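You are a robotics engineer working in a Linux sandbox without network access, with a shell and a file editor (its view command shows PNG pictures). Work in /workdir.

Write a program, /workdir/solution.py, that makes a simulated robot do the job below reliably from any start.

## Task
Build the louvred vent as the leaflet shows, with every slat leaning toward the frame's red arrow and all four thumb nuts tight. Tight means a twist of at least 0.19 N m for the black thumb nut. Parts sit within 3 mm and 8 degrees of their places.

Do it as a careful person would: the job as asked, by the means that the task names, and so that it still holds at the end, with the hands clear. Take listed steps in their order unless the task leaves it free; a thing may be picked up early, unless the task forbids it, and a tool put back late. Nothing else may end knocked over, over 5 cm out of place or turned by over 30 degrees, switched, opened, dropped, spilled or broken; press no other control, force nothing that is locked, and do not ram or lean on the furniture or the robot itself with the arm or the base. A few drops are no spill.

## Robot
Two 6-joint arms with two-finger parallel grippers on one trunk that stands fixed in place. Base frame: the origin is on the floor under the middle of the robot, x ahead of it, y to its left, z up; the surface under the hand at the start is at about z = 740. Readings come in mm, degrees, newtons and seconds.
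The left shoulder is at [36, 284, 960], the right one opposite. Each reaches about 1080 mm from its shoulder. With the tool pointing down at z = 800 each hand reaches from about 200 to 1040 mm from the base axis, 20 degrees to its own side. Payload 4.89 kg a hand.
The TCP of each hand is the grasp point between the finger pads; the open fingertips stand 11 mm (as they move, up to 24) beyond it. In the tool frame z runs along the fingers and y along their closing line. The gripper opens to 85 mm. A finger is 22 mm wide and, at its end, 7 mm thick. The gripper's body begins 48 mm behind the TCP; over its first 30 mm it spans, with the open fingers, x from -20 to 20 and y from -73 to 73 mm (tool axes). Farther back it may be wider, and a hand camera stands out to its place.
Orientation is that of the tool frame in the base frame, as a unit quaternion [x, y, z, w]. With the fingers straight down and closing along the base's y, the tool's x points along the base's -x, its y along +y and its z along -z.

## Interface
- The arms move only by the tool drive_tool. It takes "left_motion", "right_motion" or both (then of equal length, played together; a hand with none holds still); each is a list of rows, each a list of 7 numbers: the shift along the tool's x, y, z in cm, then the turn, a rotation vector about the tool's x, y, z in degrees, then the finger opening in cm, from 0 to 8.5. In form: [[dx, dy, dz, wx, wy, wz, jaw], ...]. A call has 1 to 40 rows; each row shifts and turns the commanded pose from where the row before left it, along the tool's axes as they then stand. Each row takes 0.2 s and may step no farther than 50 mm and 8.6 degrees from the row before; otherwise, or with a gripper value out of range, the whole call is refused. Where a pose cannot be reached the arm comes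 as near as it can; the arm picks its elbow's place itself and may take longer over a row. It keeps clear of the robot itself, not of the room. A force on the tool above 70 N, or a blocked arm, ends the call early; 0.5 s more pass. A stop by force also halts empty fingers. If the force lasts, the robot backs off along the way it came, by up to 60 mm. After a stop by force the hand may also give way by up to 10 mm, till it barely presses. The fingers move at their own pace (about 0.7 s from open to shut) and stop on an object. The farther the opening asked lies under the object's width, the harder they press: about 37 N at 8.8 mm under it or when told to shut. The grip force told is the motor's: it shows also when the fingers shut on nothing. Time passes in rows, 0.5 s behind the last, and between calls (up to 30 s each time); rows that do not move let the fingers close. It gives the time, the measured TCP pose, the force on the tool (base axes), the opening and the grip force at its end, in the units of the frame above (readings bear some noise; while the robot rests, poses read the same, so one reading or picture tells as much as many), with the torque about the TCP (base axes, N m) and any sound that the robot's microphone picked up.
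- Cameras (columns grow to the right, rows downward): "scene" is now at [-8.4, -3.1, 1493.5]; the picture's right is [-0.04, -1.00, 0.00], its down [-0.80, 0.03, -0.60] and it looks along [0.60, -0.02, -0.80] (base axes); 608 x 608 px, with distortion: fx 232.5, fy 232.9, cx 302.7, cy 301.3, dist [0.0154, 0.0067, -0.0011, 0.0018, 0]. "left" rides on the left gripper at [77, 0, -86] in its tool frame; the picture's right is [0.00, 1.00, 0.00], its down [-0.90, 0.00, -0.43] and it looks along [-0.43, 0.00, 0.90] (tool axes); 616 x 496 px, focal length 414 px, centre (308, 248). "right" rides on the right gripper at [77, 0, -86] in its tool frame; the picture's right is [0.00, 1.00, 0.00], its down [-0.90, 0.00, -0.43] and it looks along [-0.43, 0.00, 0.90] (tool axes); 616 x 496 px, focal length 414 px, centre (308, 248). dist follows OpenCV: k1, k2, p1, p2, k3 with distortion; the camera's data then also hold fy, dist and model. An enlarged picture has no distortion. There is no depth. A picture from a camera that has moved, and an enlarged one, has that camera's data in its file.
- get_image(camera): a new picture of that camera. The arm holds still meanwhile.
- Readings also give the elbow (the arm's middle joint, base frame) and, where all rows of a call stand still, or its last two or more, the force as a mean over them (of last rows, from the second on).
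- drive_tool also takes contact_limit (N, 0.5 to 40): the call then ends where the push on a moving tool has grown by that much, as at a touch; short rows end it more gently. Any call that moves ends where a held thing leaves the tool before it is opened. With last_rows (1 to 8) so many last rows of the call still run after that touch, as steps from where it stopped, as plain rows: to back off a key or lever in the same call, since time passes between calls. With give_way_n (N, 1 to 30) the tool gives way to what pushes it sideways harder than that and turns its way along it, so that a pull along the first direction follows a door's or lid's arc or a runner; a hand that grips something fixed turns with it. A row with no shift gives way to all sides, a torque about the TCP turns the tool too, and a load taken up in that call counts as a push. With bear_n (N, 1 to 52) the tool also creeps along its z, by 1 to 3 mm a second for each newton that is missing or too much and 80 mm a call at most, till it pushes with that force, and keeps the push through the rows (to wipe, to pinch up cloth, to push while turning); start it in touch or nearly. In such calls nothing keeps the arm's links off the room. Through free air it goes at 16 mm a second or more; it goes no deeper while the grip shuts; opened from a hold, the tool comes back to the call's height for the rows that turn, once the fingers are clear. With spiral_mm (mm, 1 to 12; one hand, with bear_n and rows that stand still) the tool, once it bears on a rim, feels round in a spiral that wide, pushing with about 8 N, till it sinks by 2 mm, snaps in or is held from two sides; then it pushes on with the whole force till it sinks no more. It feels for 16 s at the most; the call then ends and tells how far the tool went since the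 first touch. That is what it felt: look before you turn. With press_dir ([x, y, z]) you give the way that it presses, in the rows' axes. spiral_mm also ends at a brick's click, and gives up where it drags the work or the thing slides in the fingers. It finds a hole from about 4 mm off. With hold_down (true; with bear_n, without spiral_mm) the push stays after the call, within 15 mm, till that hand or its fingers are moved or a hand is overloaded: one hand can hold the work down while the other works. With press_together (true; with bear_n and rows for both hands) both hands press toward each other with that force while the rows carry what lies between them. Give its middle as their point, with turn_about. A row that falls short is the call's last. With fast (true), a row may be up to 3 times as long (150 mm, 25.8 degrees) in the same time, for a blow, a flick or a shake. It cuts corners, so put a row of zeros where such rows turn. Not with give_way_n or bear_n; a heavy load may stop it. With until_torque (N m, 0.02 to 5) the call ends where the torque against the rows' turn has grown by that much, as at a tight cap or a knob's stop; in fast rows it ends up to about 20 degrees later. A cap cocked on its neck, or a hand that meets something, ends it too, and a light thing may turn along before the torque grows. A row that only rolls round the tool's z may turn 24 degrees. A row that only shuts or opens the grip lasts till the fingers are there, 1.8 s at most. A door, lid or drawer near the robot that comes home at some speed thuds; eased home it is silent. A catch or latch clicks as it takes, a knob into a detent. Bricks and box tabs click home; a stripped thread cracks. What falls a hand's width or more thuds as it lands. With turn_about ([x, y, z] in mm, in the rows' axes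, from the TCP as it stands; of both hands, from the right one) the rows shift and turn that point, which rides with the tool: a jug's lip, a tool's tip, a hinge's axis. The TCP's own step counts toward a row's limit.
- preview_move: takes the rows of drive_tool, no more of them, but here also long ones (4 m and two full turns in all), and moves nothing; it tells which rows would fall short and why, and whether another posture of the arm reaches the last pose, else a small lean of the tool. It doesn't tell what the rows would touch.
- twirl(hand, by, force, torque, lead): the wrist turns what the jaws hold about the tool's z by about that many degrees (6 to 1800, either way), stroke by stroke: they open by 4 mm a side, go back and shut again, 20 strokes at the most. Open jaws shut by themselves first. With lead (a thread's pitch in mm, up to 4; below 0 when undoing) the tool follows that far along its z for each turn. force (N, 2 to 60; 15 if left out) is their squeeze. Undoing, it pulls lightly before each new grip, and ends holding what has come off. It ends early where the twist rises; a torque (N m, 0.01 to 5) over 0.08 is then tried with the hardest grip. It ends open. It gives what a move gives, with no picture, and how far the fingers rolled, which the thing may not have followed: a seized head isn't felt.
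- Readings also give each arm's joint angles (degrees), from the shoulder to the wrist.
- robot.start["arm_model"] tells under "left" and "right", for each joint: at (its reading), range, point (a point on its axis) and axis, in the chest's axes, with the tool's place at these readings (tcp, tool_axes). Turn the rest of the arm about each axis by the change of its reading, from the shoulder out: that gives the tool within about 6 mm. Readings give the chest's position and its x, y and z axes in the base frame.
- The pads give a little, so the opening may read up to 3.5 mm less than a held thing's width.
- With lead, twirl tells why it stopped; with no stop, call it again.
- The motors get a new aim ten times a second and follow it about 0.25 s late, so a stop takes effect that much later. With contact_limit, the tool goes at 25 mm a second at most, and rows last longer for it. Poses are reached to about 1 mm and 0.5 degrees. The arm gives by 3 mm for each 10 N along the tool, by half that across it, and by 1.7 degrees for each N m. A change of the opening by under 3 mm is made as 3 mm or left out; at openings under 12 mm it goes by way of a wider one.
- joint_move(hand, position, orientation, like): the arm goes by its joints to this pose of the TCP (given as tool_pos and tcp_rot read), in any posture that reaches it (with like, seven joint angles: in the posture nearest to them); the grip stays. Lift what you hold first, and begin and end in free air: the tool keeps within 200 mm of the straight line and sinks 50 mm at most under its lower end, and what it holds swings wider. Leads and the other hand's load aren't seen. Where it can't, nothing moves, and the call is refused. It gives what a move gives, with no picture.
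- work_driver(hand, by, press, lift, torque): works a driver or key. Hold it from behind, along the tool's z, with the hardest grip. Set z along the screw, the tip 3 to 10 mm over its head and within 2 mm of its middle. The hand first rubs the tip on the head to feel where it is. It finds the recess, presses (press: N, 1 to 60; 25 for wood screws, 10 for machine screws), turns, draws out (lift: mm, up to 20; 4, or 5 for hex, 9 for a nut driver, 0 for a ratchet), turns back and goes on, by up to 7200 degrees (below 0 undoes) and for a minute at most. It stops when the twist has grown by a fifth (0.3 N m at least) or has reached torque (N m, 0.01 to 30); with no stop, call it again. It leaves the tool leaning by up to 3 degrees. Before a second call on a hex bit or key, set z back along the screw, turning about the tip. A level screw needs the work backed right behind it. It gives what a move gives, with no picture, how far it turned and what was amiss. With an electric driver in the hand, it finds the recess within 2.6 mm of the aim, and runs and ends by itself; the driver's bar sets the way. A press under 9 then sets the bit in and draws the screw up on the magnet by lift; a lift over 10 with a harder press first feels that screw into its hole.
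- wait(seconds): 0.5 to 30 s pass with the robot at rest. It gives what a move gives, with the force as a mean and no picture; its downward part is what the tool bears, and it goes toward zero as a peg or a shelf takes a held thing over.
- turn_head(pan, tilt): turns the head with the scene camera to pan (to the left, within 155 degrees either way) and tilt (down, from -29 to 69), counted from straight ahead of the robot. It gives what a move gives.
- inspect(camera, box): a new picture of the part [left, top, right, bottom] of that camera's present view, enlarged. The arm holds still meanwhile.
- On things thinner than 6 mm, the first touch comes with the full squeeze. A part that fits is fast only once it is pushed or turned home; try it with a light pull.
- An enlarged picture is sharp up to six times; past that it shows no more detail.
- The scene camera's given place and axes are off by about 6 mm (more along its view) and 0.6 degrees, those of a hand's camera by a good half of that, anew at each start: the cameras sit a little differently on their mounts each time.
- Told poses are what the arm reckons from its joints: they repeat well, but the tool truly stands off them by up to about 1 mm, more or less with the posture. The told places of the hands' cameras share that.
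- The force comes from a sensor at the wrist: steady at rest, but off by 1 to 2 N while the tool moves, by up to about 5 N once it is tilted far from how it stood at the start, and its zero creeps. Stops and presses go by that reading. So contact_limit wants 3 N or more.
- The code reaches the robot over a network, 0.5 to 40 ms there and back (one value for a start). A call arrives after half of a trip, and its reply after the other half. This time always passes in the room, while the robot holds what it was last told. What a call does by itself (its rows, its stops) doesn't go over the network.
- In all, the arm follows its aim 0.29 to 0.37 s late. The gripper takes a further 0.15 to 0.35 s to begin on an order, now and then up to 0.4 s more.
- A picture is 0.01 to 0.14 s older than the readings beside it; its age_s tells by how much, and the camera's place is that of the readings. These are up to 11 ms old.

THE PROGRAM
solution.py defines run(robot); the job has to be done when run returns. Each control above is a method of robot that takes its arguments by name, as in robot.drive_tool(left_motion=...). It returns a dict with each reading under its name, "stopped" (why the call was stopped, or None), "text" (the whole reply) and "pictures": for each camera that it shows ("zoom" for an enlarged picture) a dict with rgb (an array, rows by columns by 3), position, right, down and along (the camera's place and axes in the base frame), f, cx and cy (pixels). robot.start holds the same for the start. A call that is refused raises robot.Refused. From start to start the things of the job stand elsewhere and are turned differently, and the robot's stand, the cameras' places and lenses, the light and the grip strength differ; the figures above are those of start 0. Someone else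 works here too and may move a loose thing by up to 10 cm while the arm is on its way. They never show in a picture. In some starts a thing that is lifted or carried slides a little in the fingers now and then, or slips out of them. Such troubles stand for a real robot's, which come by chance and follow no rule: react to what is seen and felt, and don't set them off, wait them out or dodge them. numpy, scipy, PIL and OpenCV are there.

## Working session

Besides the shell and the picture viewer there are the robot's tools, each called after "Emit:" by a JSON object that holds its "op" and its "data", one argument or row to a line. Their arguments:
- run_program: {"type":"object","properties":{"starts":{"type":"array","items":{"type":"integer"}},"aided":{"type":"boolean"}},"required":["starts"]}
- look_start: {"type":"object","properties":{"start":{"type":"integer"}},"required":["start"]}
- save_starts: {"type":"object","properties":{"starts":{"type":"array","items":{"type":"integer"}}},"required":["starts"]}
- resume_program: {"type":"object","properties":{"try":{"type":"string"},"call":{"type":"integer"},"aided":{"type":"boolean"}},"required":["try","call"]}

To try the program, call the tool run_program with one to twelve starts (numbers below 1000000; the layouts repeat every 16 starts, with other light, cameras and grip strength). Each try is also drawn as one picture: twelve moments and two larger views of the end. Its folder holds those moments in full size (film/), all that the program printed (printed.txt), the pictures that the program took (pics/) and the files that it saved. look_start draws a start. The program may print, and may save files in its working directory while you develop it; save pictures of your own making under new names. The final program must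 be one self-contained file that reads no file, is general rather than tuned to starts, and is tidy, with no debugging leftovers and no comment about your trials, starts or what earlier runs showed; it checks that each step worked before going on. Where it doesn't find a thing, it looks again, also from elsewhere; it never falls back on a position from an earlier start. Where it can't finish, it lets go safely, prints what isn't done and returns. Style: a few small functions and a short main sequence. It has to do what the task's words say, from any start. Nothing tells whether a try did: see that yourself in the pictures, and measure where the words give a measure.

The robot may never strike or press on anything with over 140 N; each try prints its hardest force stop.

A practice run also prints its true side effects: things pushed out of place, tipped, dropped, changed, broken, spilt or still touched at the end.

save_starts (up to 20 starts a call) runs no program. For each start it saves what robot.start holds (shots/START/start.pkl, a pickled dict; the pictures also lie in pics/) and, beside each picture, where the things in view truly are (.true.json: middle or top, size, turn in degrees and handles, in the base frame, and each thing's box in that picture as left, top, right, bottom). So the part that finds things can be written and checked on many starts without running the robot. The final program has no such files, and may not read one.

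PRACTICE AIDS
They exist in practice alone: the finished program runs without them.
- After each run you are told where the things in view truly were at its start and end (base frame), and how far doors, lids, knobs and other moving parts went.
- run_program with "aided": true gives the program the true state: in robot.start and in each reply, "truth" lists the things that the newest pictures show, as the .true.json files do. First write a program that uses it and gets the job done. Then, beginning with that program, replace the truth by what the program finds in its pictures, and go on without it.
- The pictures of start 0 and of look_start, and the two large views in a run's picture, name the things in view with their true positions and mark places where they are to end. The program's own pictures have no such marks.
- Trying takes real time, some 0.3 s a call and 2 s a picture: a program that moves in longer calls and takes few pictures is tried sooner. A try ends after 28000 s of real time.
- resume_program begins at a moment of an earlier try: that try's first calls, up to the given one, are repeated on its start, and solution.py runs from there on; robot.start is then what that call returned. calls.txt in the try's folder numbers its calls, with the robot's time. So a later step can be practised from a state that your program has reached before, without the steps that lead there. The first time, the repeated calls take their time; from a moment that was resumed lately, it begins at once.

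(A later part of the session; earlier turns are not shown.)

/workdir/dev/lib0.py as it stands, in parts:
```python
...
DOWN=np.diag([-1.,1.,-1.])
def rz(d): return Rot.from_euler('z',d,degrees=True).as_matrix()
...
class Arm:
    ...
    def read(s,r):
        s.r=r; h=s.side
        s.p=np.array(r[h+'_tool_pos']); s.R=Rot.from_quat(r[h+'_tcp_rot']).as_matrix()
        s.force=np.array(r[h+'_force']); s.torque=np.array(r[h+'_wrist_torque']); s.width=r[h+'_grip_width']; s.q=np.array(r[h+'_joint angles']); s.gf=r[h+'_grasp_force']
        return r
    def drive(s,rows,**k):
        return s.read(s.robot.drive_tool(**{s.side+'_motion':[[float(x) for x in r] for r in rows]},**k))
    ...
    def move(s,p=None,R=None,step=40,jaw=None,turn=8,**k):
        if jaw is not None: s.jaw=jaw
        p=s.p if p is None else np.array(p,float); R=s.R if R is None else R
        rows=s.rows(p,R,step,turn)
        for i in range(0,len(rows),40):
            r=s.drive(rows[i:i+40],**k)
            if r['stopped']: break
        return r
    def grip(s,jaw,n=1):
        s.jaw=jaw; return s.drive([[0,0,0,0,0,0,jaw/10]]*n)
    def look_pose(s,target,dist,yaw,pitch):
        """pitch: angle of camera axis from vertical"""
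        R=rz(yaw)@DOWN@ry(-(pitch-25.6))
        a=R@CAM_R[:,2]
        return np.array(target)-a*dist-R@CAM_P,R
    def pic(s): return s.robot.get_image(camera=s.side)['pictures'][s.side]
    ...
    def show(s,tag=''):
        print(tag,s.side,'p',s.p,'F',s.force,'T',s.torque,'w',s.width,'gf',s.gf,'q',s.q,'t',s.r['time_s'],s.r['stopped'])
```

View /workdir/tmp/a.png

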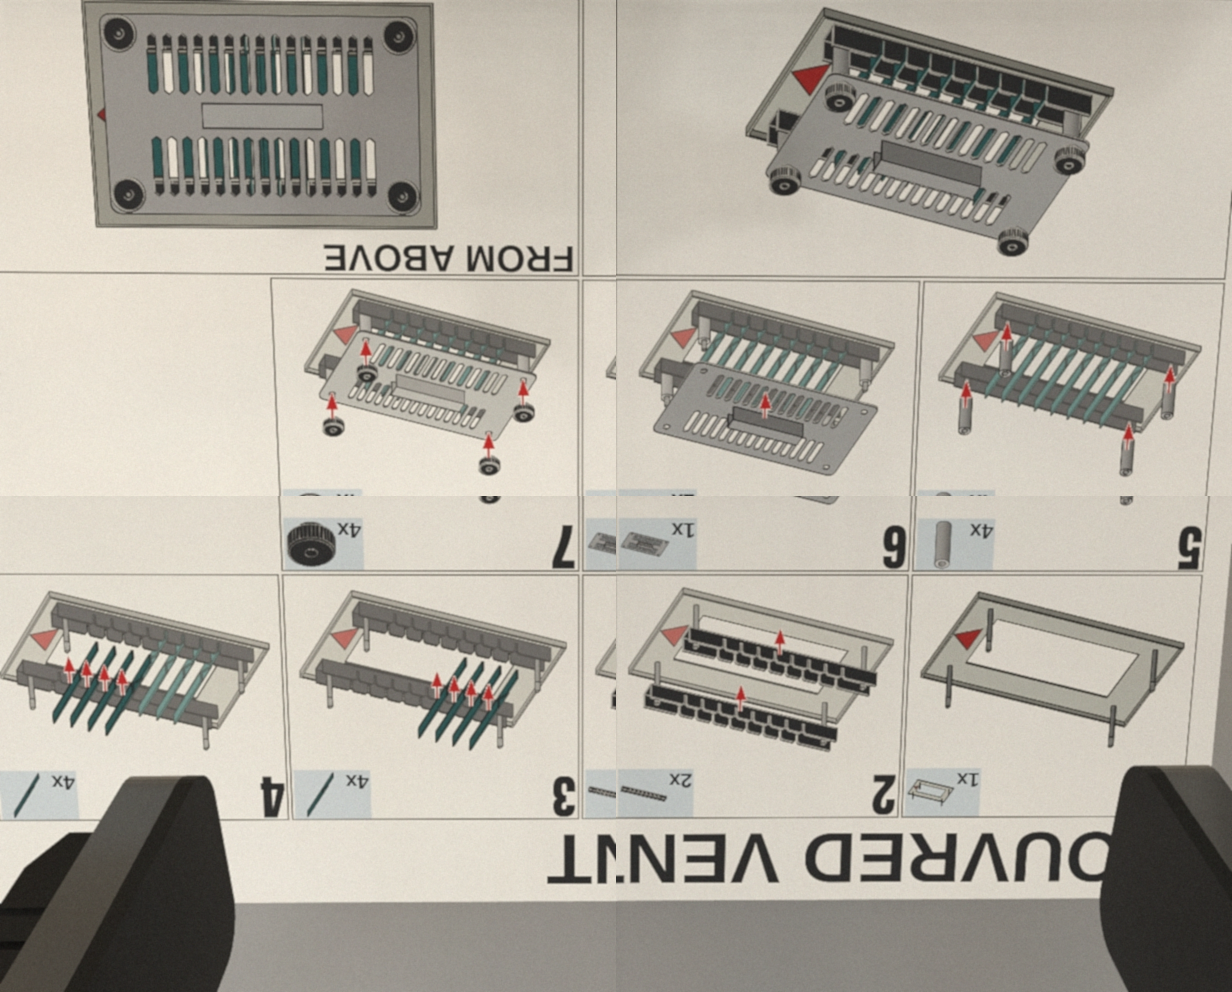

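View /workdir/tmp/b.png

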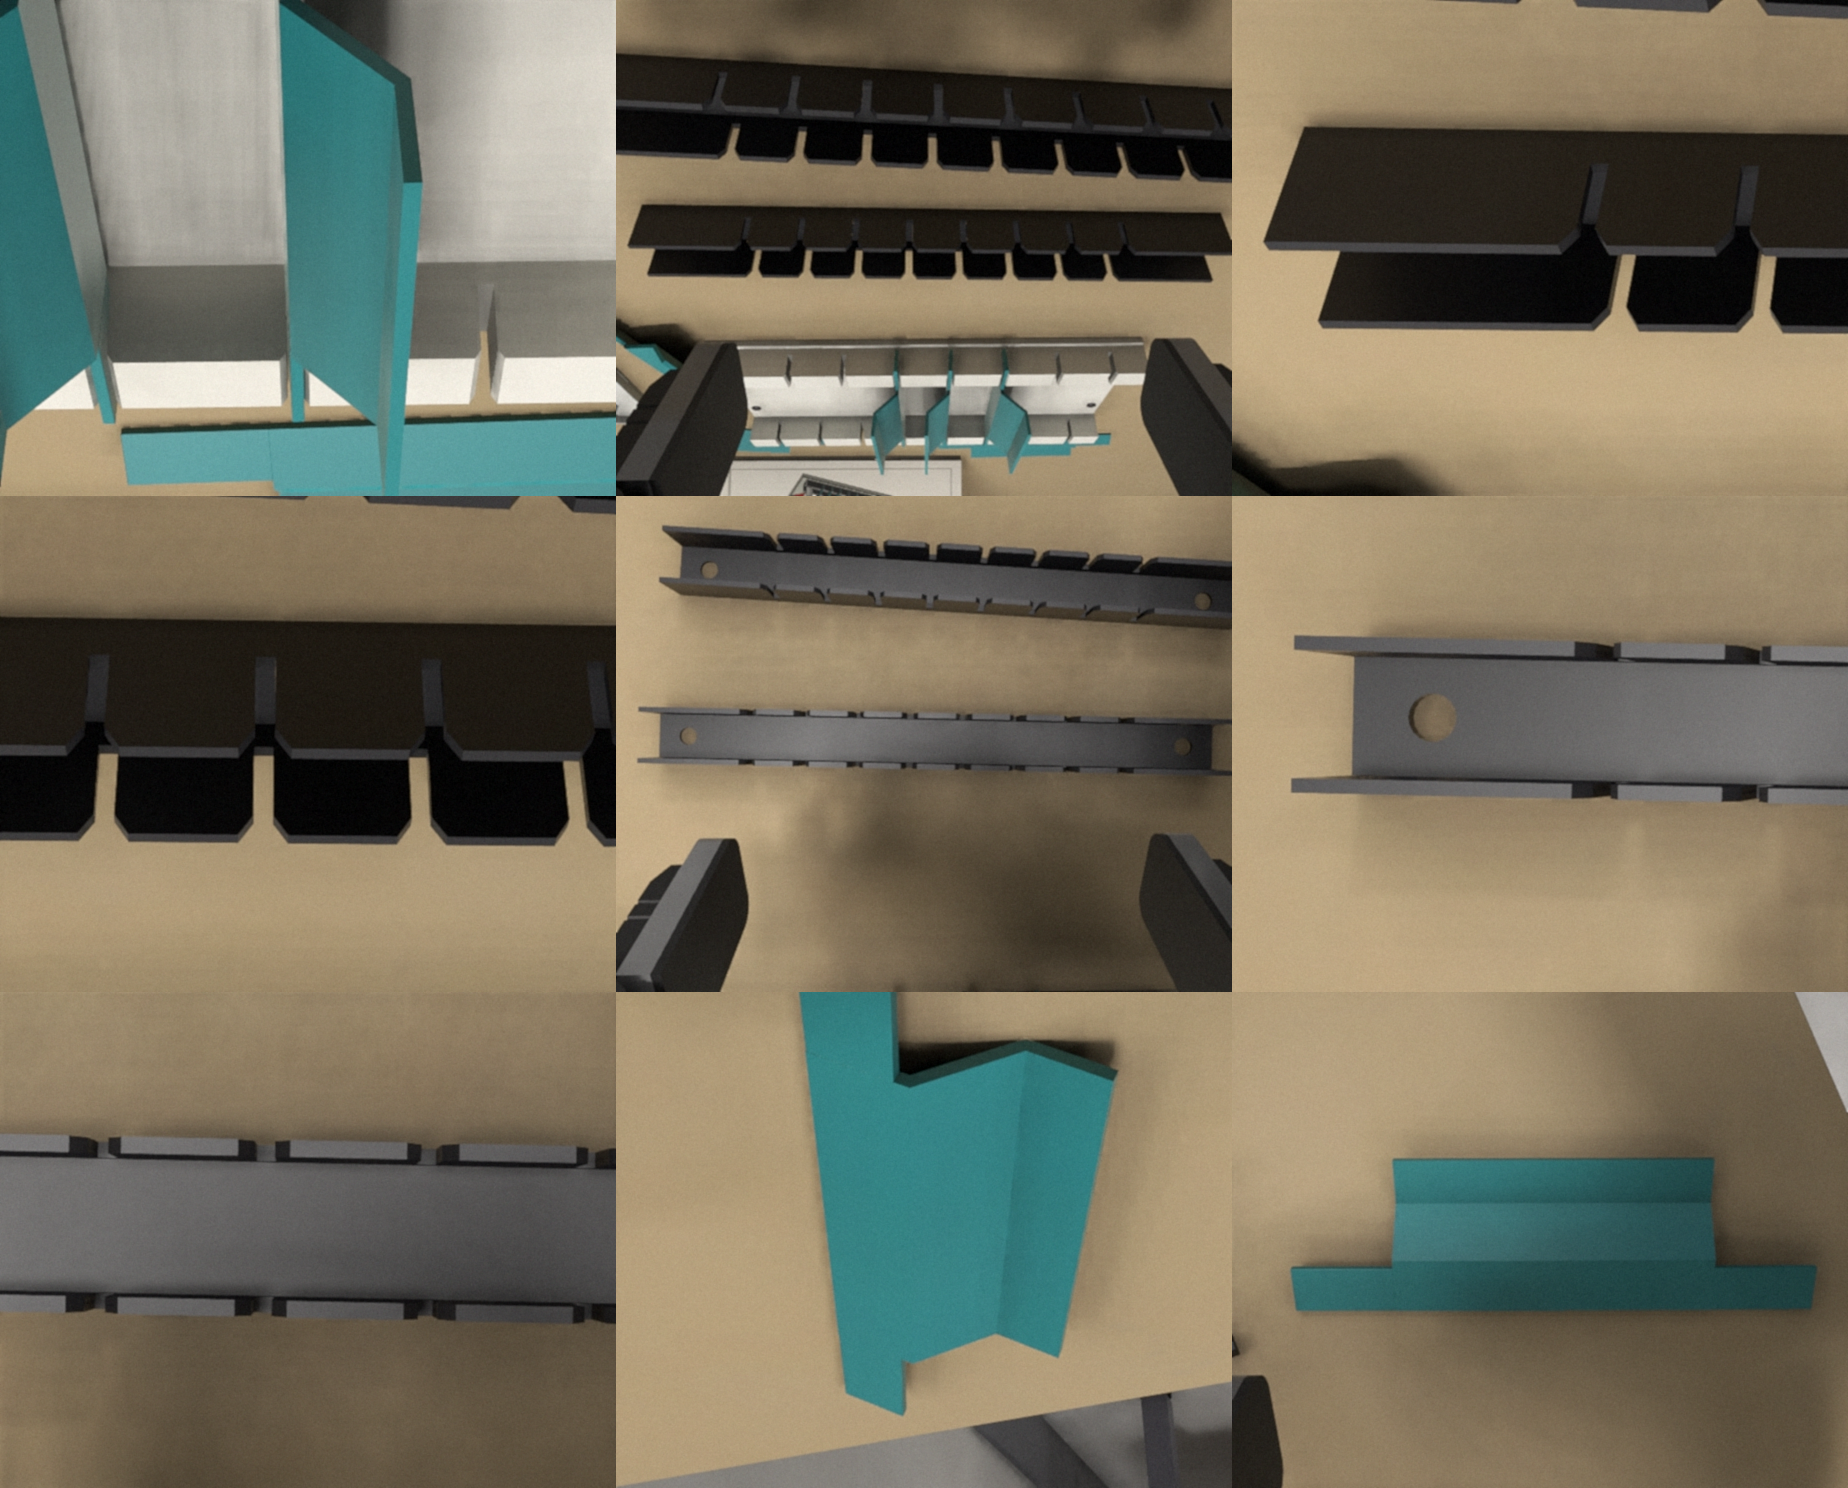

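View /workdir/tmp/c.png

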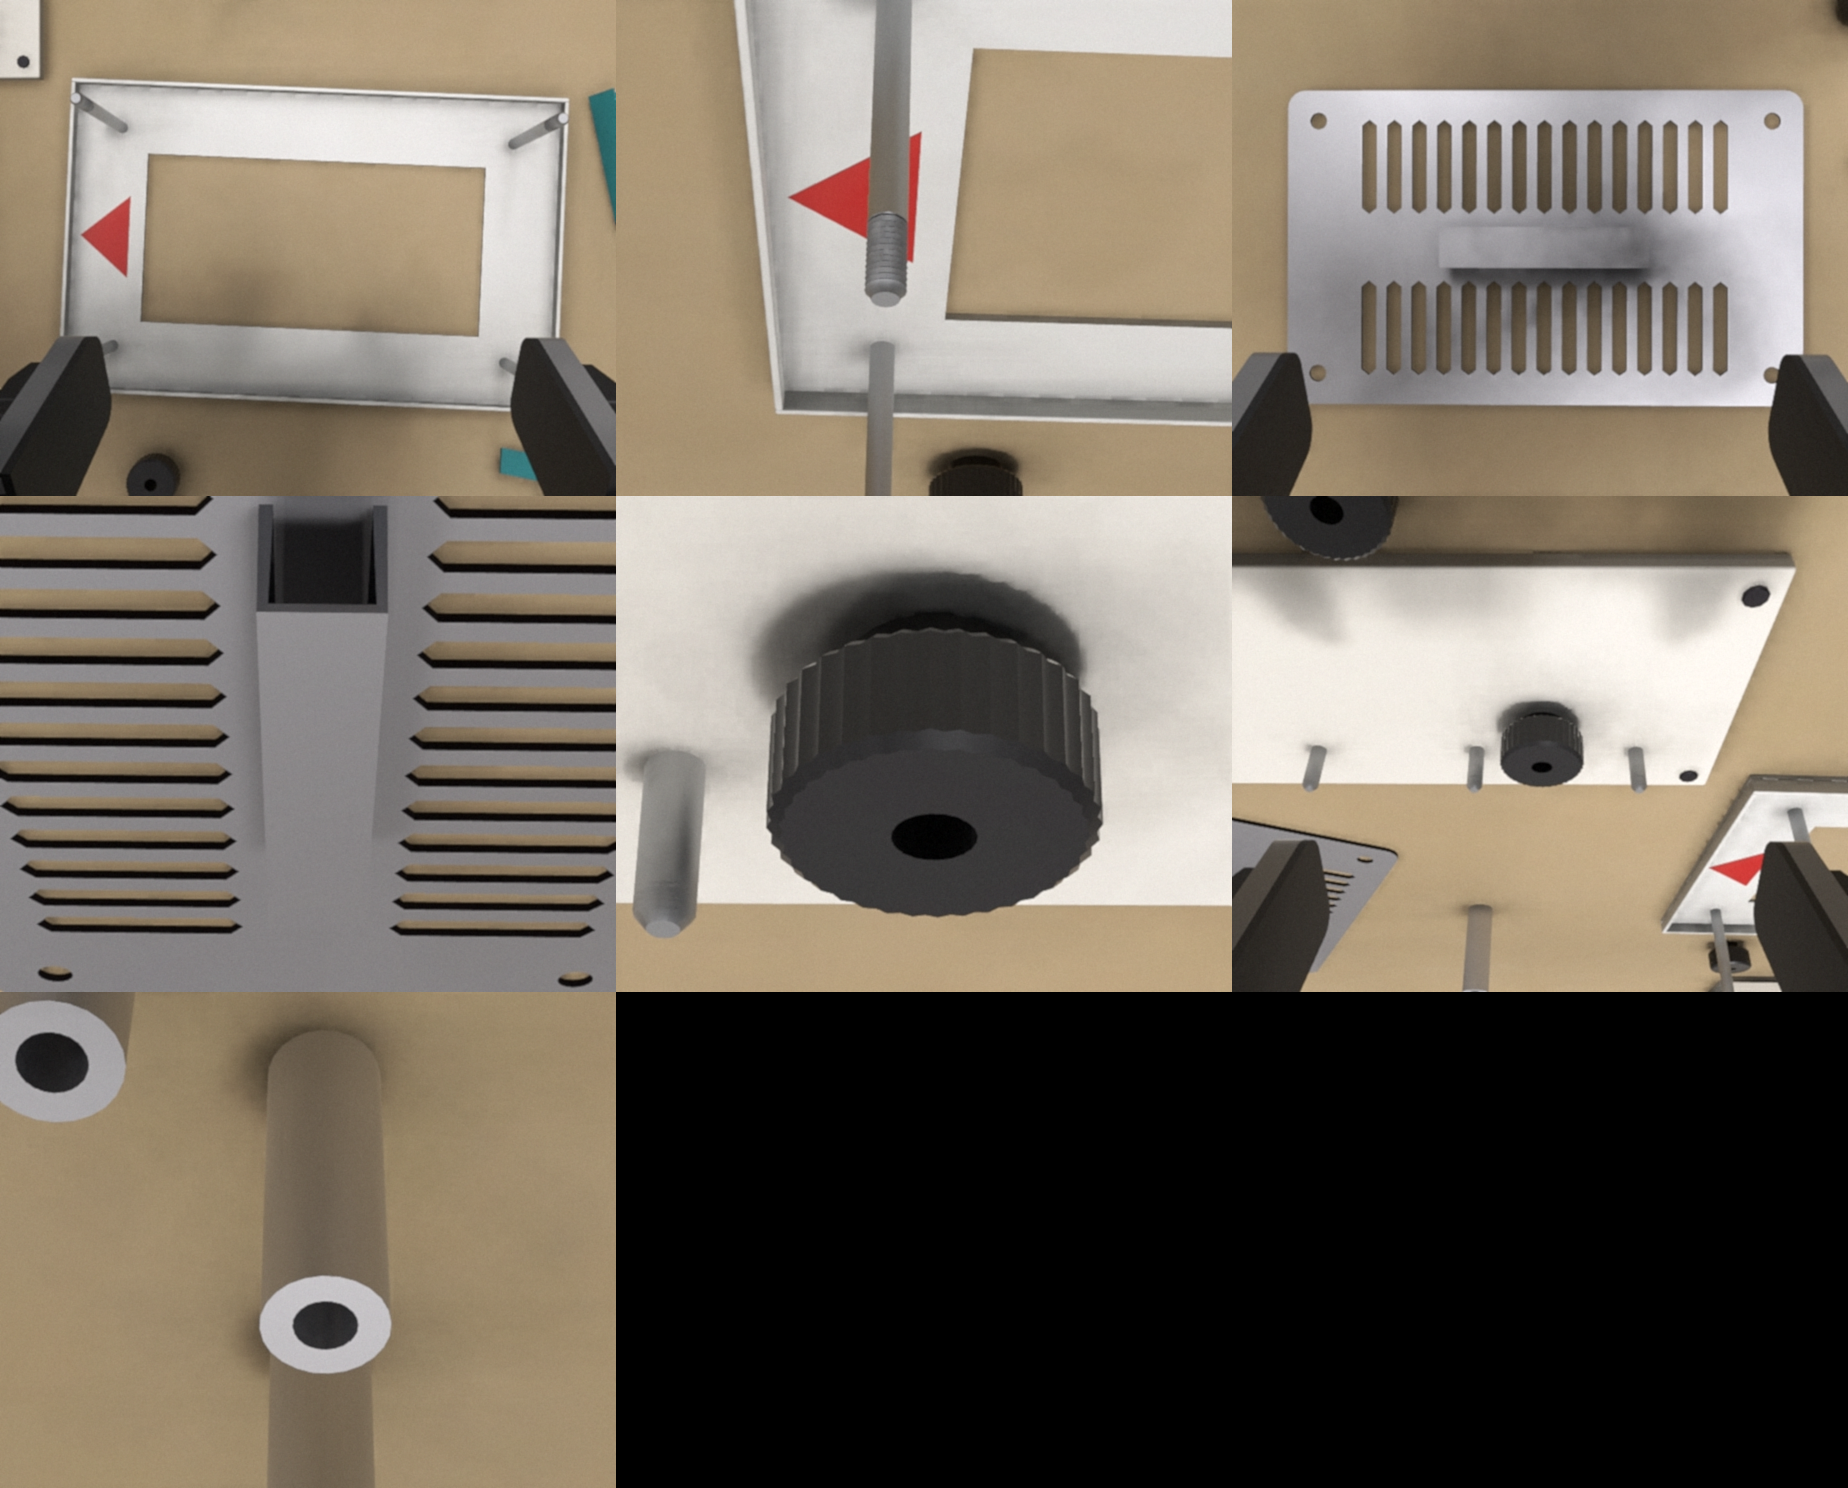

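```bash
cd /workdir; cat > dev/util.py <<'EOF'
import json,numpy as np,cv2
from PIL import Image
np.set_printoptions(precision=2, suppress=True, linewidth=160)
def load(f):
    d=json.load(open(f[:-4]+'.json'))
    d={k:(np.array(v) if isinstance(v,list) else v) for k,v in d.items()}
    d['rgb']=np.array(Image.open(f).convert('RGB')); return d
def bp(p,u,v,z):
    d=p['along']+p['right']*(u-p['cx'])/p['f']+p['down']*(v-p['cy'])/p['f']
    return p['position']+d*(z-p['position'][2])/d[2]
EOF
python - <<'EOF'
import sys; sys.path.insert(0,'dev')
from util import *
P='runs/003_start0/pics/%03d_zoom.png'
def D(p,a,b,z,z2=None): 
    A=bp(p,*a,z);B=bp(p,*b,z2 or z); return round(float(np.linalg.norm((A-B)[:2])),2)
p=load(P%22); o=np.array([616,496])
print(p['f'],p['cx'],p['cy'])
print('comb holes',D(p,np.array([688,736])-o,np.array([1182,747])-o,742),'len',D(p,np.array([660,736])-o,np.array([1211,747])-o,742))
p=load(P%23); o=np.array([1232,496])
print('hole',D(p,np.array([1409,717])-o,np.array([1456,717])-o,742),'w',D(p,np.array([1294,636])-o,np.array([1291,792])-o,760),'t',D(p,np.array([1294,636])-o,np.array([1294,650])-o,760))
p=load(P%24); o=np.array([0,992])
print('pitch',D(p,np.array([108,1147])-o,np.array([437,1155])-o,757)/2,'slot',D(p,np.array([256,1150])-o,np.array([275,1150])-o,757),'mouth',D(p,np.array([242,1148])-o,np.array([289,1148])-o,760))
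p=load(P%34); o=np.array([1232,992])
print('foot',D(p,np.array([1291,1269])-o,np.array([1817,1266])-o,746.5),'tab',D(p,np.array([1393,1160])-o,np.array([1714,1158])-o,746.5))
p=load(P%39); o=np.array([0,0])
print('frame',D(p,(72,78),(569,99),748),'win',D(p,(149,153),(486,168),742),D(p,(149,153),(141,321),742),'stud',D(p,(76,98),(563,118),803),D(p,(124,128),(513,145),742),D(p,(124,128),(113,345),742))
print('arrow',bp(p,81,235,742),bp(p,131,196,742),bp(p,127,277,742),(bp(p,149,153,742)+bp(p,479,337,742))/2)
p=load(P%48); o=np.array([1232,0])
print('guard',D(p,np.array([1318,121])-o,np.array([1772,121])-o,742),D(p,np.array([1318,121])-o,np.array([1317,373])-o,742),'hole',D(p,np.array([1309.5,121])-o,np.array([1327.5,121])-o,742),'handle',D(p,np.array([1439,228])-o,np.array([1650,228])-o,762),D(p,np.array([1439,227])-o,np.array([1439,268])-o,762))
print('slots',D(p,np.array([1369,160])-o,np.array([1720,160])-o,742)/14,D(p,np.array([1362,160])-o,np.array([1377,160])-o,742),D(p,np.array([1369,120])-o,np.array([1368,375])-o,742)/2,D(p,np.array([1369,213])-o,np.array([1368,281])-o,742)/2)
p=load(P%58); o=np.array([616,496])
print('nut',D(p,np.array([767,822])-o,np.array([1103,822])-o,761),D(p,np.array([891,836])-o,np.array([978,836])-o,762),bp(p,*(np.array([935,836])-o),762))
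c=bp(p,*(np.array([935,836])-o),762)
def zat(p,u,v,x):
    d=p['along']+p['right']*(u-p['cx'])/p['f']+p['down']*(v-p['cy'])/p['f']
    return (p['position']+d*(x-p['position'][0])/d[0])[2]
print([zat(p,*(np.array(q)-o),c[0]-r) for q,r in [((935,628),13),((935,730),13),((935,612),8),((935,612),7)]])
p=load(P%64); o=np.array([0,992])
print('sleeve',D(p,np.array([260,1324])-o,np.array([391,1324])-o,786),D(p,np.array([293,1324])-o,np.array([358,1324])-o,786))
p=load(P%17); o=np.array([0,496])
x=bp(p,*(np.array([265,621])-o),740)[0]; print(x,[zat(p,*(np.array(q)-o),x) for q in [(265,656),(255,735),(238,748)]])
p=load(P%44); o=np.array([616,0])
c=bp(p,*(np.array([886,299])-o),803); print(c, D(p,np.array([873,299])-o,np.array([899,299])-o,803), D(p,np.array([864,285])-o,np.array([907,285])-o,801),zat(p,*(np.array([887,212])-o),c[0]-3))
c=bp(p,*(np.array([1100,402])-o),742); print(c, zat(p,*(np.array([1100,419])-o),c[0]))
EOF
```

```text
566.6 308.0 249.4
comb holes 207.55 len 231.49
hole 7.11 w 21.82 t 1.96
pitch 20.72 slot 2.39 mouth 5.84
foot 144.09 tab 88.0
frame 261.06 win 180.39 89.86 stud 209.16 208.28 116.09
arrow [ 736.86 -226.49  742.  ] [ 716.17 -199.69  742.  ] [ 759.44 -201.99  742.  ] [ 742.9  -102.14  742.  ]
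guard 208.91 116.19 hole 8.33 handle 90.61 17.63
slots 11.53357142857143 6.93 58.75 15.67
nut 25.79 6.67 [ 616.49 -308.43  762.  ]
[np.float64(751.9289699178202), np.float64(761.2781296477268), np.float64(746.4778172244564), np.float64(745.6912273222018)]
sleeve 13.99 6.94
586.852922578237 [np.float64(745.6636925633916), np.float64(757.8681977439122), np.float64(759.8050320558242)]
[ 679.39 -204.79  803.  ] 3.63 6.03 790.0965330072429
[ 821.43 -155.31  742.  ] 746.80058334247
```

```bash
cd /workdir; cat dev/lib0.py > solution.py; cat >> solution.py <<'EOF'
import time,sys,os
def run(robot):
    L=Arm(robot,'left'); R=Arm(robot,'right')
    print(os.getcwd(), sys.version, os.cpu_count())
    t0=time.time()
    R.move([640,-60,900]); R.show('a')
    for i in range(3): R.drive([[0,0,0,0,0,0,8.5]]); R.show('zero')
    for i in range(5): R.drive([[0.02,0,0,0,0,0,8.5]]); R.show('+.2x')
    for i in range(5): R.drive([[-0.02,0,0,0,0,0,8.5]]); R.show('-.2x')
    for i in range(3): R.drive([[0,0.02,0,0,0,0,8.5]]); R.show('+.2y')
    for i in range(3): R.drive([[0,-0.02,0,0,0,0,8.5]]); R.show('-.2y')
    for i in range(3): R.move([700,-100,950]); R.show('goto')
    for i in range(2): R.read(robot.wait(seconds=.5)); R.show('wait')
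    print('calls',time.time()-t0); t0=time.time()
    log=[]
    def snap(A,tag):
        r=robot.get_image(camera=A.side); log.append((tag,A.side,r))
    for j in [85,60,40,20,5,0]:
        R.grip(j); R.show('jaw%d'%j); snap(R,'jaw')
    print('pics',time.time()-t0); t0=time.time()
    print(log[-1][2].keys())
    R.grip(85)
    for A,B,s in [(R,L,-1),(L,R,1)]:
        B.move([500,-s*400,1040],DOWN)
        for yaw,pitch,d in [(0,25.6,320),(0,10,330),(0,40,320),(80,25.6,340),(-80,25.6,340),(-40,25.6,300),(0,25.6,240)]:
            p,Q=A.look_pose([744,-106,750],d,yaw,pitch)
            p+=rz(yaw)@[25,0,0]
            A.move(p,Q); A.show(str(p)); snap(A,'frame')
    for j in [85,40,0]:
        L.grip(j); snap(L,'jaw')
    L.grip(85)
    for t in [[621,430,744],[775,223,769]]:
        for yaw,pitch,d in [(0,25.6,230),(70,25.6,230),(70,50,230),(-30,40,230),(-100,25.6,230)]:
            p,Q=L.look_pose(t,d,yaw,pitch); L.move(p,Q); snap(L,'slat')
    R.move([600,-100,1000],DOWN)
    L.move([600,300,1050],DOWN)
    p,Q=L.look_pose([600,-100,1080],380,-90,80); L.move(p,Q); L.show(str(p))
    for yaw in [0,90]:
        R.move(R=rz(yaw)@DOWN)
        for j in [85,42,10]:
            R.grip(j); snap(L,'gripper')
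    print('rest',time.time()-t0,len(log))
    pickle.dump(log,open('log.pkl','wb'))
EOF
```

```text
(no output)
```

Emit:
{"op": "run_program", "data": {
  "starts": [0]
}}

```text
start 0: the program ran to its end; ended at 122 s after 112 calls; force stops 0; side effects: none; picture: runs/004_start0/film.png
truly, at the start (base frame, mm): vent frame middle [744.0, -106.0, 771.0], turned -93.0 degrees; slotted comb middle [536.0, 230.0, 750.0], turned -95.0 degrees; slotted comb middle [601.0, 220.0, 750.0], turned -92.0 degrees; louvre slat middle [621.0, 430.0, 744.0], turned 157.0 degrees; louvre slat middle [913.0, 299.0, 744.0], turned 3.0 degrees; louvre slat middle [775.0, 267.0, 769.0], turned 90.0 degrees; louvre slat middle [775.0, 223.0, 769.0], turned -90.0 degrees; louvre slat middle [775.0, 193.0, 769.0], turned -90.0 degrees; louvre slat middle [887.0, 60.0, 744.0], turned -12.0 degrees; louvre slat middle [542.0, -24.0, 744.0], turned -157.0 degrees; louvre slat middle [732.0, 73.0, 752.0], turned 102.0 degrees; spacer sleeve middle [555.0, -148.0, 763.0], turned -162.0 degrees; spacer sleeve middle [600.0, -148.0, 763.0], turned 129.0 degrees; spacer sleeve middle [521.0, -174.0, 763.0], turned 72.0 degrees; spacer sleeve middle [802.0, -346.0, 763.0], turned 9.0 degrees; finger guard middle [799.0, -493.0, 751.0], turned -26.0 degrees
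truly, at the end (base frame, mm): vent frame middle [744.0, -106.0, 771.0], turned -93.0 degrees; slotted comb middle [536.0, 230.0, 750.0], turned -95.0 degrees; slotted comb middle [601.0, 220.0, 750.0], turned -92.0 degrees; louvre slat middle [621.0, 430.0, 744.0], turned 157.0 degrees; louvre slat middle [913.0, 299.0, 744.0], turned 3.0 degrees; louvre slat middle [775.0, 267.0, 769.0], turned 90.0 degrees; louvre slat middle [775.0, 223.0, 769.0], turned -90.0 degrees; louvre slat middle [775.0, 193.0, 769.0], turned -90.0 degrees; louvre slat middle [887.0, 60.0, 744.0], turned -12.0 degrees; louvre slat middle [542.0, -24.0, 744.0], turned -157.0 degrees; louvre slat middle [732.0, 73.0, 752.0], turned 102.0 degrees; spacer sleeve middle [555.0, -148.0, 763.0], turned -162.0 degrees; spacer sleeve middle [600.0, -148.0, 763.0], turned 129.0 degrees; spacer sleeve middle [521.0, -174.0, 763.0], turned 72.0 degrees; spacer sleeve middle [802.0, -346.0, 763.0], turned 9.0 degrees; finger guard middle [799.0, -493.0, 751.0], turned -26.0 degrees
-106.    952.58] right p [ 707.8 -105.6  952.2] F [ 0.  -0.3 -0.6] T [ 0.03 -0.01  0.01] w 84.8 gf 0.0 q [ 15.1  33.4   0.   74.5 107.9  89.9  15.1] t 35.5 None
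[ 762.73 -106.    971.44] right p [ 763.3 -106.2  971.8] F [-1.   0.2  0.2] T [-0.04 -0.12  0.03] w 84.8 gf 0.2 q [13.  50.9  0.  38.6 74.4 86.8 12.5] t 36.6 None
[ 659.27 -106.    930.97] right p [ 658.9 -105.6  930.9] F [-0.3 -0.3 -1. ] T [ 0.07 -0.09  0.  ] w 84.8 gf 0.1 q [ 17.8  24.8   0.   96.5 134.7  94.2  17.3] t 38.0 None
[ 736.2  -150.23  970.61] right p [ 736.2 -150.1  971.1] F [-1.5  0.3  0. ] T [-0.04 -0.22 -0.01] w 84.8 gf 0.1 q [ 11.1  33.8   0.   71.  104.7  90.  -68.5] t 40.9 None
[736.2  -61.77 970.61] right p [735.9 -62.  970.6] F [-1.6  0.2 -0.5] T [-0.02 -0.24  0.01] w 84.8 gf 0.1 q [ 17.9  39.2   0.   62.2 101.5  90.1  97.6] t 45.6 None
[722.83 -88.24 934.54] right p [723.  -87.9 934.8] F [-0.2 -0.4  0.2] T [ 0.06 -0.03  0.02] w 84.8 gf 0.1 q [ 16.2  37.1   0.   71.1 108.2  90.   56.3] t 47.3 None
[ 742.3  -106.    880.43] right p [ 742.3 -106.4  879.9] F [-1.2  1.  -0.3] T [-0.14 -0.17  0.01] w 84.8 gf 0.0 q [ 14.4  41.4   0.   72.1 113.1  90.   14.4] t 49.2 None
[ 707.73 -106.    952.58] left p [ 707.7 -105.4  949.3] F [-0.8  0.1 -0.4] T [-0.04 -0.09  0.02] w 85.2 gf 0.0 q [29.9 51.9  0.  42.4 93.9 90.3 29.9] t 55.5 None
[ 762.73 -106.    971.44] left p [ 738.  -105.3  960.8] F [-0.6  0.   0.8] T [ 0.   -0.07  0.01] w 85.2 gf 0.0 q [27.6 70.4  0.   3.2 66.2 86.  27.3] t 56.7 None
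[ 659.27 -106.    930.97] left p [ 659.2 -105.1  931.3] F [ 0.3 -0.2 -0.9] T [0.03 0.01 0.04] w 85.2 gf 0.0 q [ 34.   40.6   0.   69.9 122.2  98.2  33.2] t 58.2 None
[ 736.2  -150.23  970.61] left p [ 736.  -151.3  970.5] F [-0.1 -0.1 -0.2] T [0.01 0.02 0.02] w 85.2 gf 0.0 q [ 31.5  66.9   0.   10.6  77.8  90.1 111.6] t 61.1 None
[736.2  -61.77 970.61] left p [736.5 -61.5 970.9] F [ 0.  -0.3 -0.3] T [0.05 0.01 0.02] w 85.2 gf 0.0 q [ 26.1  50.6   0.   41.8  92.2  89.7 -54.2] t 66.0 None
[722.83 -88.24 934.54] left p [722.8 -87.6 934.4] F [0.3 0.4 0.3] T [-0.05  0.05  0.02] w 85.2 gf 0.0 q [ 28.2  51.9   0.   44.8  96.8  89.9 -11.7] t 67.9 None
[ 742.3  -106.    880.43] left p [ 742.4 -105.8  879.9] F [0.  0.4 0. ] T [-0.06  0.    0.03] w 85.2 gf 0.1 q [28.7 58.9  0.  39.5 98.2 90.  28.8] t 69.5 None
[ 600.    159.47 1158.52] left p [ 600.3  159.1 1158.5] F [-1.5  3.1  4.4] T [ 0.24 -0.18  0.17] w 84.8 gf 0.1 q [  -7.4    5.8    0.    93.8   89.2   36.4 -102.7] t 110.2 None
rest 105.6370038986206 39
```

```bash
cd /workdir; ls runs/004_start0; head -36 runs/004_start0/printed.txt | cut -c1-170
```

```text
calls.txt
film
film.png
log.pkl
pics
printed.txt
solution.py
/workdir/runs/004_start0 3.13.15 (main, Aug  5 2026, 12:25:43) [GCC 15.3.0] 2
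a right p [639.1 -59.8 899.8] F [-0.3  0.  -0.5] T [ 0.03 -0.05  0.01] w 85.2 gf 0.0 q [ 20.6  31.3   0.   86.1 117.4  90.1  20.5] t 2.4 None
zero right p [639.2 -60.3 900. ] F [-0.7  0.1 -0.4] T [ 0.   -0.1   0.01] w 85.2 gf 0.1 q [ 20.5  31.3   0.   86.3 117.6  90.   20.4] t 3.2 None
zero right p [639.2 -60.3 900. ] F [-0.6  0.2 -0.6] T [-0.02 -0.1   0.01] w 85.2 gf 0.0 q [ 20.5  31.3   0.   86.3 117.6  90.   20.4] t 4.1 None
zero right p [639.2 -60.3 899.9] F [-0.6  0.2 -0.4] T [-0.01 -0.08  0.  ] w 85.2 gf 0.1 q [ 20.5  31.3   0.   86.3 117.6  90.   20.4] t 5.0 None
+.2x right p [639.2 -60.3 899.9] F [-0.4  0.  -0.4] T [ 0.01 -0.07  0.01] w 85.2 gf 0.0 q [ 20.5  31.3   0.   86.3 117.6  90.   20.4] t 5.8 None
+.2x right p [639.2 -60.3 899.9] F [-0.5  0.  -0.6] T [ 0.02 -0.07  0.01] w 85.2 gf 0.1 q [ 20.5  31.3   0.   86.3 117.6  90.   20.4] t 6.7 None
+.2x right p [639.2 -60.3 899.9] F [-0.1 -0.1 -0.7] T [ 0.03 -0.02  0.01] w 85.2 gf 0.1 q [ 20.5  31.3   0.   86.3 117.6  90.   20.4] t 7.5 None
+.2x right p [639.2 -60.3 899.9] F [-0.6  0.  -0.3] T [ 0.01 -0.09  0.  ] w 85.2 gf 0.1 q [ 20.5  31.3   0.   86.3 117.6  90.   20.4] t 8.4 None
+.2x right p [639.2 -60.3 899.9] F [-0.4  0.1 -0.3] T [ 0.   -0.06  0.  ] w 85.2 gf 0.1 q [ 20.5  31.3   0.   86.3 117.6  90.   20.4] t 9.2 None
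-.2x right p [639.2 -60.3 899.9] F [-0.4  0.1 -0.5] T [ 0.   -0.06  0.  ] w 85.2 gf 0.0 q [ 20.5  31.3   0.   86.3 117.6  90.   20.4] t 10.1 None
-.2x right p [639.2 -60.3 899.9] F [-0.5 -0.1 -0.8] T [ 0.03 -0.08  0.01] w 85.2 gf 0.2 q [ 20.5  31.3   0.   86.3 117.6  90.   20.4] t 10.9 None
-.2x right p [639.2 -60.3 899.9] F [-0.4  0.4 -0.4] T [-0.03 -0.07  0.  ] w 85.2 gf 0.1 q [ 20.5  31.3   0.   86.3 117.6  90.   20.4] t 11.8 None
-.2x right p [639.2 -60.3 899.9] F [-0.5 -0.1 -0.8] T [ 0.03 -0.07  0.01] w 85.2 gf 0.0 q [ 20.5  31.3   0.   86.3 117.6  90.   20.4] t 12.7 None
-.2x right p [639.2 -60.3 899.9] F [-0.3  0.2 -0.6] T [-0.01 -0.05 -0.01] w 85.2 gf 0.0 q [ 20.5  31.3   0.   86.3 117.6  90.   20.4] t 13.5 None
+.2y right p [639.2 -60.3 899.9] F [-0.4  0.1 -0.2] T [ 0.01 -0.07  0.  ] w 85.2 gf 0.1 q [ 20.5  31.3   0.   86.3 117.6  90.   20.4] t 14.4 None
+.2y right p [639.2 -59.4 900. ] F [ 0.   0.6 -0.5] T [-0.07 -0.02  0.  ] w 85.2 gf 0.1 q [ 20.6  31.3   0.   86.2 117.5  90.   20.5] t 15.2 None
+.2y right p [639.2 -59.3 899.9] F [-0.4  0.2 -0.6] T [ 0.   -0.07  0.01] w 85.2 gf 0.2 q [ 20.6  31.3   0.   86.2 117.6  90.   20.5] t 16.1 None
-.2y right p [639.2 -59.3 900. ] F [-0.3  0.9 -0.6] T [-0.11 -0.06  0.01] w 85.2 gf 0.0 q [ 20.6  31.3   0.   86.2 117.6  90.   20.5] t 16.9 None
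-.2y right p [639.2 -59.3 900. ] F [ 0.2  0.3 -0.4] T [-0.03  0.02  0.01] w 85.2 gf 0.1 q [ 20.6  31.3   0.   86.2 117.6  90.   20.5] t 17.8 None
-.2y right p [639.2 -60.3 900. ] F [-0.1  0.5  0.1] T [-0.04 -0.03  0.01] w 85.2 gf 0.1 q [ 20.5  31.3   0.   86.3 117.6  90.   20.4] t 18.7 None
goto right p [ 700.7 -100.2  949.9] F [-0.9 -0.4 -0.4] T [ 0.06 -0.12  0.  ] w 85.2 gf 0.1 q [ 15.7  33.    0.   75.5 108.5  89.9  15.6] t 19.9 None
goto right p [699.7 -99.3 951. ] F [-1.2 -0.7 -0.9] T [ 0.12 -0.17  0.  ] w 85.2 gf 0.1 q [ 15.8  32.9   0.   75.6 108.5  90.   15.8] t 20.8 None
goto right p [ 699.7 -100.6  950. ] F [-1.1  0.1 -0.1] T [ 0.01 -0.14  0.  ] w 85.2 gf 0.0 q [ 15.7  32.9   0.   75.7 108.7  90.   15.7] t 21.6 None
wait right p [ 699.6 -100.5  950. ] F [-1.4 -0.1  0. ] T [ 0.04 -0.18  0.01] w 85.2 gf 0.1 q [ 15.7  32.9   0.   75.7 108.7  90.   15.7] t 22.6 None
wait right p [ 699.6 -100.6  950. ] F [-1.3 -0.1 -0.4] T [ 0.03 -0.17 -0.01] w 85.2 gf 0.1 q [ 15.7  32.9   0.   75.7 108.7  90.   15.7] t 23.6 None
calls 22.97581696510315
jaw85 right p [ 699.6 -100.6  950. ] F [-1.2 -0.1 -0.8] T [ 0.03 -0.16  0.01] w 85.2 gf 0.0 q [ 15.7  32.9   0.   75.7 108.7  90.   15.7] t 24.5 None
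jaw60 right p [ 699.6 -100.6  950. ] F [-1.   0.  -0.6] T [ 0.02 -0.13  0.  ] w 60.4 gf 0.0 q [ 15.7  32.9   0.   75.7 108.7  90.   15.7] t 25.8 None
jaw40 right p [ 699.6 -100.6  950. ] F [-1.1 -0.3 -0.2] T [ 0.06 -0.15  0.  ] w 40.5 gf 0.1 q [ 15.7  32.9   0.   75.7 108.7  90.   15.7] t 27.1 None
jaw20 right p [ 699.6 -100.5  950. ] F [-1.  -0.4 -0.4] T [ 0.07 -0.12  0.  ] w 20.4 gf 0.1 q [ 15.7  32.9   0.   75.7 108.7  90.   15.7] t 28.3 None
jaw5 right p [ 699.6 -100.6  950. ] F [-1.  -0.3 -0.2] T [ 0.06 -0.14  0.  ] w 4.4 gf 0.1 q [ 15.7  32.9   0.   75.7 108.7  90.   15.7] t 29.6 None
jaw0 right p [ 699.6 -100.6  950. ] F [-1.1  0.  -0.2] T [ 0.02 -0.14  0.  ] w 0.0 gf 29.5 q [ 15.7  32.9   0.   75.7 108.7  90.   15.7] t 30.9 None
pics 11.440949440002441
dict_keys(['stopped', 'text', 'taken', 'pictures'])
[ 707.73 -106.    952.58] right p [ 707.8 -105.6  952.2] F [ 0.  -0.3 -0.6] T [ 0.03 -0.01  0.01] w 84.8 gf 0.0 q [ 15.1  33.4   0.   74.5 107.9  89.9  15.1] t 35.5 None
```

```bash
cd /workdir; cat dev/lib0.py > solution.py; cat >> solution.py <<'EOF'
import time,sys,os
def real():
    open('t.txt','w').write('x'); return round(os.stat('t.txt').st_mtime%10000,1)
def run(robot):
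    L=Arm(robot,'left'); R=Arm(robot,'right')
    out=open('out.txt','w')
    print('T0',real(),file=out)
    R.move([640,-160,900]); R.drive([[0,0,0,0,0,0,8.5]]); p0=R.p.copy(); print(p0,file=out)
    for ax in range(3):
        for sg in (1,-1):
            o=[]
            for i in range(16):
                row=[0,0,0,0,0,0,8.5]; row[ax]=sg*0.02
                R.drive([row]); o.append(R.p-p0)
            print(ax,sg,np.array(o).T[ax], np.abs(np.delete(np.array(o),ax,1)).max(),file=out)
    print('T1',real(),R.r['time_s'],file=out)
    for ax in (3,5):
        for sg in (1,-1):
            o=[]
            for i in range(12):
                row=[0,0,0,0,0,0,8.5]; row[ax]=sg*0.1
                R.drive([row]); o.append([*Rot.from_matrix(DOWN.T@R.R).as_rotvec(degrees=True),*(R.p-p0)])
            print(ax,sg,np.array(o).T[ax-3],np.abs(np.array(o)[:,3:]).max(),file=out)
    print('T2',real(),R.r['time_s'],file=out)
    for i in range(4): R.pic()
    print('T3',real(),file=out)
    for i in range(4): robot.inspect(camera='right',box=[100,100,400,340])
    print('T4',real(),file=out)
    for i in range(2): robot.inspect(camera='scene',box=[200,200,400,400])
    print('T5',real(),file=out)
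    for i in range(2): robot.wait(seconds=20)
    print('T6',real(),file=out)
    out.close()
EOF
```

```text
(no output)
```

Emit:
{"op": "run_program", "data": {
  "starts": [0,16,32]
}}

```text
start 0: the program ran to its end; ended at 168 s after 158 calls; force stops 0; side effects: none; picture: runs/005_start0/film.png
truly, at the start (base frame, mm): vent frame middle [744.0, -106.0, 771.0], turned -93.0 degrees; slotted comb middle [536.0, 230.0, 750.0], turned -95.0 degrees; slotted comb middle [601.0, 220.0, 750.0], turned -92.0 degrees; louvre slat middle [621.0, 430.0, 744.0], turned 157.0 degrees; louvre slat middle [913.0, 299.0, 744.0], turned 3.0 degrees; louvre slat middle [775.0, 267.0, 769.0], turned 90.0 degrees; louvre slat middle [775.0, 223.0, 769.0], turned -90.0 degrees; louvre slat middle [775.0, 193.0, 769.0], turned -90.0 degrees; louvre slat middle [887.0, 60.0, 744.0], turned -12.0 degrees; louvre slat middle [542.0, -24.0, 744.0], turned -157.0 degrees; louvre slat middle [732.0, 73.0, 752.0], turned 102.0 degrees; spacer sleeve middle [555.0, -148.0, 763.0], turned -162.0 degrees; spacer sleeve middle [600.0, -148.0, 763.0], turned 129.0 degrees; spacer sleeve middle [521.0, -174.0, 763.0], turned 72.0 degrees; spacer sleeve middle [802.0, -346.0, 763.0], turned 9.0 degrees; finger guard middle [799.0, -493.0, 751.0], turned -26.0 degrees
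truly, at the end (base frame, mm): vent frame middle [744.0, -106.0, 771.0], turned -93.0 degrees; slotted comb middle [536.0, 230.0, 750.0], turned -95.0 degrees; slotted comb middle [601.0, 220.0, 750.0], turned -92.0 degrees; louvre slat middle [621.0, 430.0, 744.0], turned 157.0 degrees; louvre slat middle [913.0, 299.0, 744.0], turned 3.0 degrees; louvre slat middle [775.0, 267.0, 769.0], turned 90.0 degrees; louvre slat middle [775.0, 223.0, 769.0], turned -90.0 degrees; louvre slat middle [775.0, 193.0, 769.0], turned -90.0 degrees; louvre slat middle [887.0, 60.0, 744.0], turned -12.0 degrees; louvre slat middle [542.0, -24.0, 744.0], turned -157.0 degrees; louvre slat middle [732.0, 73.0, 752.0], turned 102.0 degrees; spacer sleeve middle [555.0, -148.0, 763.0], turned -162.0 degrees; spacer sleeve middle [600.0, -148.0, 763.0], turned 129.0 degrees; spacer sleeve middle [521.0, -174.0, 763.0], turned 72.0 degrees; spacer sleeve middle [802.0, -346.0, 763.0], turned 9.0 degrees; finger guard middle [799.0, -493.0, 751.0], turned -26.0 degrees

start 16: the program ran to its end; ended at 177 s after 158 calls; force stops 0; side effects: none; picture: runs/005_start16/film.png
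truly, at the start (base frame, mm): vent frame middle [744.0, -106.0, 771.0], turned -93.0 degrees; slotted comb middle [536.0, 230.0, 750.0], turned -95.0 degrees; slotted comb middle [601.0, 220.0, 750.0], turned -92.0 degrees; louvre slat middle [621.0, 430.0, 744.0], turned 157.0 degrees; louvre slat middle [913.0, 299.0, 744.0], turned 3.0 degrees; louvre slat middle [775.0, 267.0, 769.0], turned 90.0 degrees; louvre slat middle [775.0, 223.0, 769.0], turned -90.0 degrees; louvre slat middle [775.0, 193.0, 769.0], turned -90.0 degrees; louvre slat middle [887.0, 60.0, 744.0], turned -12.0 degrees; louvre slat middle [542.0, -24.0, 744.0], turned -157.0 degrees; louvre slat middle [732.0, 73.0, 752.0], turned 102.0 degrees; spacer sleeve middle [555.0, -148.0, 763.0], turned -162.0 degrees; spacer sleeve middle [600.0, -148.0, 763.0], turned 129.0 degrees; spacer sleeve middle [521.0, -174.0, 763.0], turned 72.0 degrees; spacer sleeve middle [802.0, -346.0, 763.0], turned 9.0 degrees; finger guard middle [799.0, -493.0, 751.0], turned -26.0 degrees
truly, at the end (base frame, mm): vent frame middle [744.0, -106.0, 771.0], turned -93.0 degrees; slotted comb middle [536.0, 230.0, 750.0], turned -95.0 degrees; slotted comb middle [601.0, 220.0, 750.0], turned -92.0 degrees; louvre slat middle [621.0, 430.0, 744.0], turned 157.0 degrees; louvre slat middle [913.0, 299.0, 744.0], turned 3.0 degrees; louvre slat middle [775.0, 267.0, 769.0], turned 90.0 degrees; louvre slat middle [775.0, 223.0, 769.0], turned -90.0 degrees; louvre slat middle [775.0, 193.0, 769.0], turned -90.0 degrees; louvre slat middle [887.0, 60.0, 744.0], turned -12.0 degrees; louvre slat middle [542.0, -24.0, 744.0], turned -157.0 degrees; louvre slat middle [732.0, 73.0, 752.0], turned 102.0 degrees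; spacer sleeve middle [555.0, -148.0, 763.0], turned -162.0 degrees; spacer sleeve middle [600.0, -148.0, 763.0], turned 129.0 degrees; spacer sleeve middle [521.0, -174.0, 763.0], turned 72.0 degrees; spacer sleeve middle [802.0, -346.0, 763.0], turned 9.0 degrees; finger guard middle [799.0, -493.0, 751.0], turned -26.0 degrees

start 32: the program ran to its end; ended at 166 s after 158 calls; force stops 0; side effects: none; picture: runs/005_start32/film.png
truly, at the start (base frame, mm): vent frame middle [744.0, -106.0, 771.0], turned -93.0 degrees; slotted comb middle [536.0, 230.0, 750.0], turned -95.0 degrees; slotted comb middle [601.0, 220.0, 750.0], turned -92.0 degrees; louvre slat middle [621.0, 430.0, 744.0], turned 157.0 degrees; louvre slat middle [913.0, 299.0, 744.0], turned 3.0 degrees; louvre slat middle [775.0, 267.0, 769.0], turned 90.0 degrees; louvre slat middle [775.0, 223.0, 769.0], turned -90.0 degrees; louvre slat middle [775.0, 193.0, 769.0], turned -90.0 degrees; louvre slat middle [887.0, 60.0, 744.0], turned -12.0 degrees; louvre slat middle [542.0, -24.0, 744.0], turned -157.0 degrees; louvre slat middle [732.0, 73.0, 752.0], turned 102.0 degrees; spacer sleeve middle [555.0, -148.0, 763.0], turned -162.0 degrees; spacer sleeve middle [600.0, -148.0, 763.0], turned 129.0 degrees; spacer sleeve middle [521.0, -174.0, 763.0], turned 72.0 degrees; spacer sleeve middle [802.0, -346.0, 763.0], turned 9.0 degrees; finger guard middle [799.0, -493.0, 751.0], turned -26.0 degrees
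truly, at the end (base frame, mm): vent frame middle [744.0, -106.0, 771.0], turned -93.0 degrees; slotted comb middle [536.0, 230.0, 750.0], turned -95.0 degrees; slotted comb middle [601.0, 220.0, 750.0], turned -92.0 degrees; louvre slat middle [621.0, 430.0, 744.0], turned 157.0 degrees; louvre slat middle [913.0, 299.0, 744.0], turned 3.0 degrees; louvre slat middle [775.0, 267.0, 769.0], turned 90.0 degrees; louvre slat middle [775.0, 223.0, 769.0], turned -90.0 degrees; louvre slat middle [775.0, 193.0, 769.0], turned -90.0 degrees; louvre slat middle [887.0, 60.0, 744.0], turned -12.0 degrees; louvre slat middle [542.0, -24.0, 744.0], turned -157.0 degrees; louvre slat middle [732.0, 73.0, 752.0], turned 102.0 degrees; spacer sleeve middle [555.0, -148.0, 763.0], turned -162.0 degrees; spacer sleeve middle [600.0, -148.0, 763.0], turned 129.0 degrees; spacer sleeve middle [521.0, -174.0, 763.0], turned 72.0 degrees; spacer sleeve middle [802.0, -346.0, 763.0], turned 9.0 degrees; finger guard middle [799.0, -493.0, 751.0], turned -26.0 degrees
```

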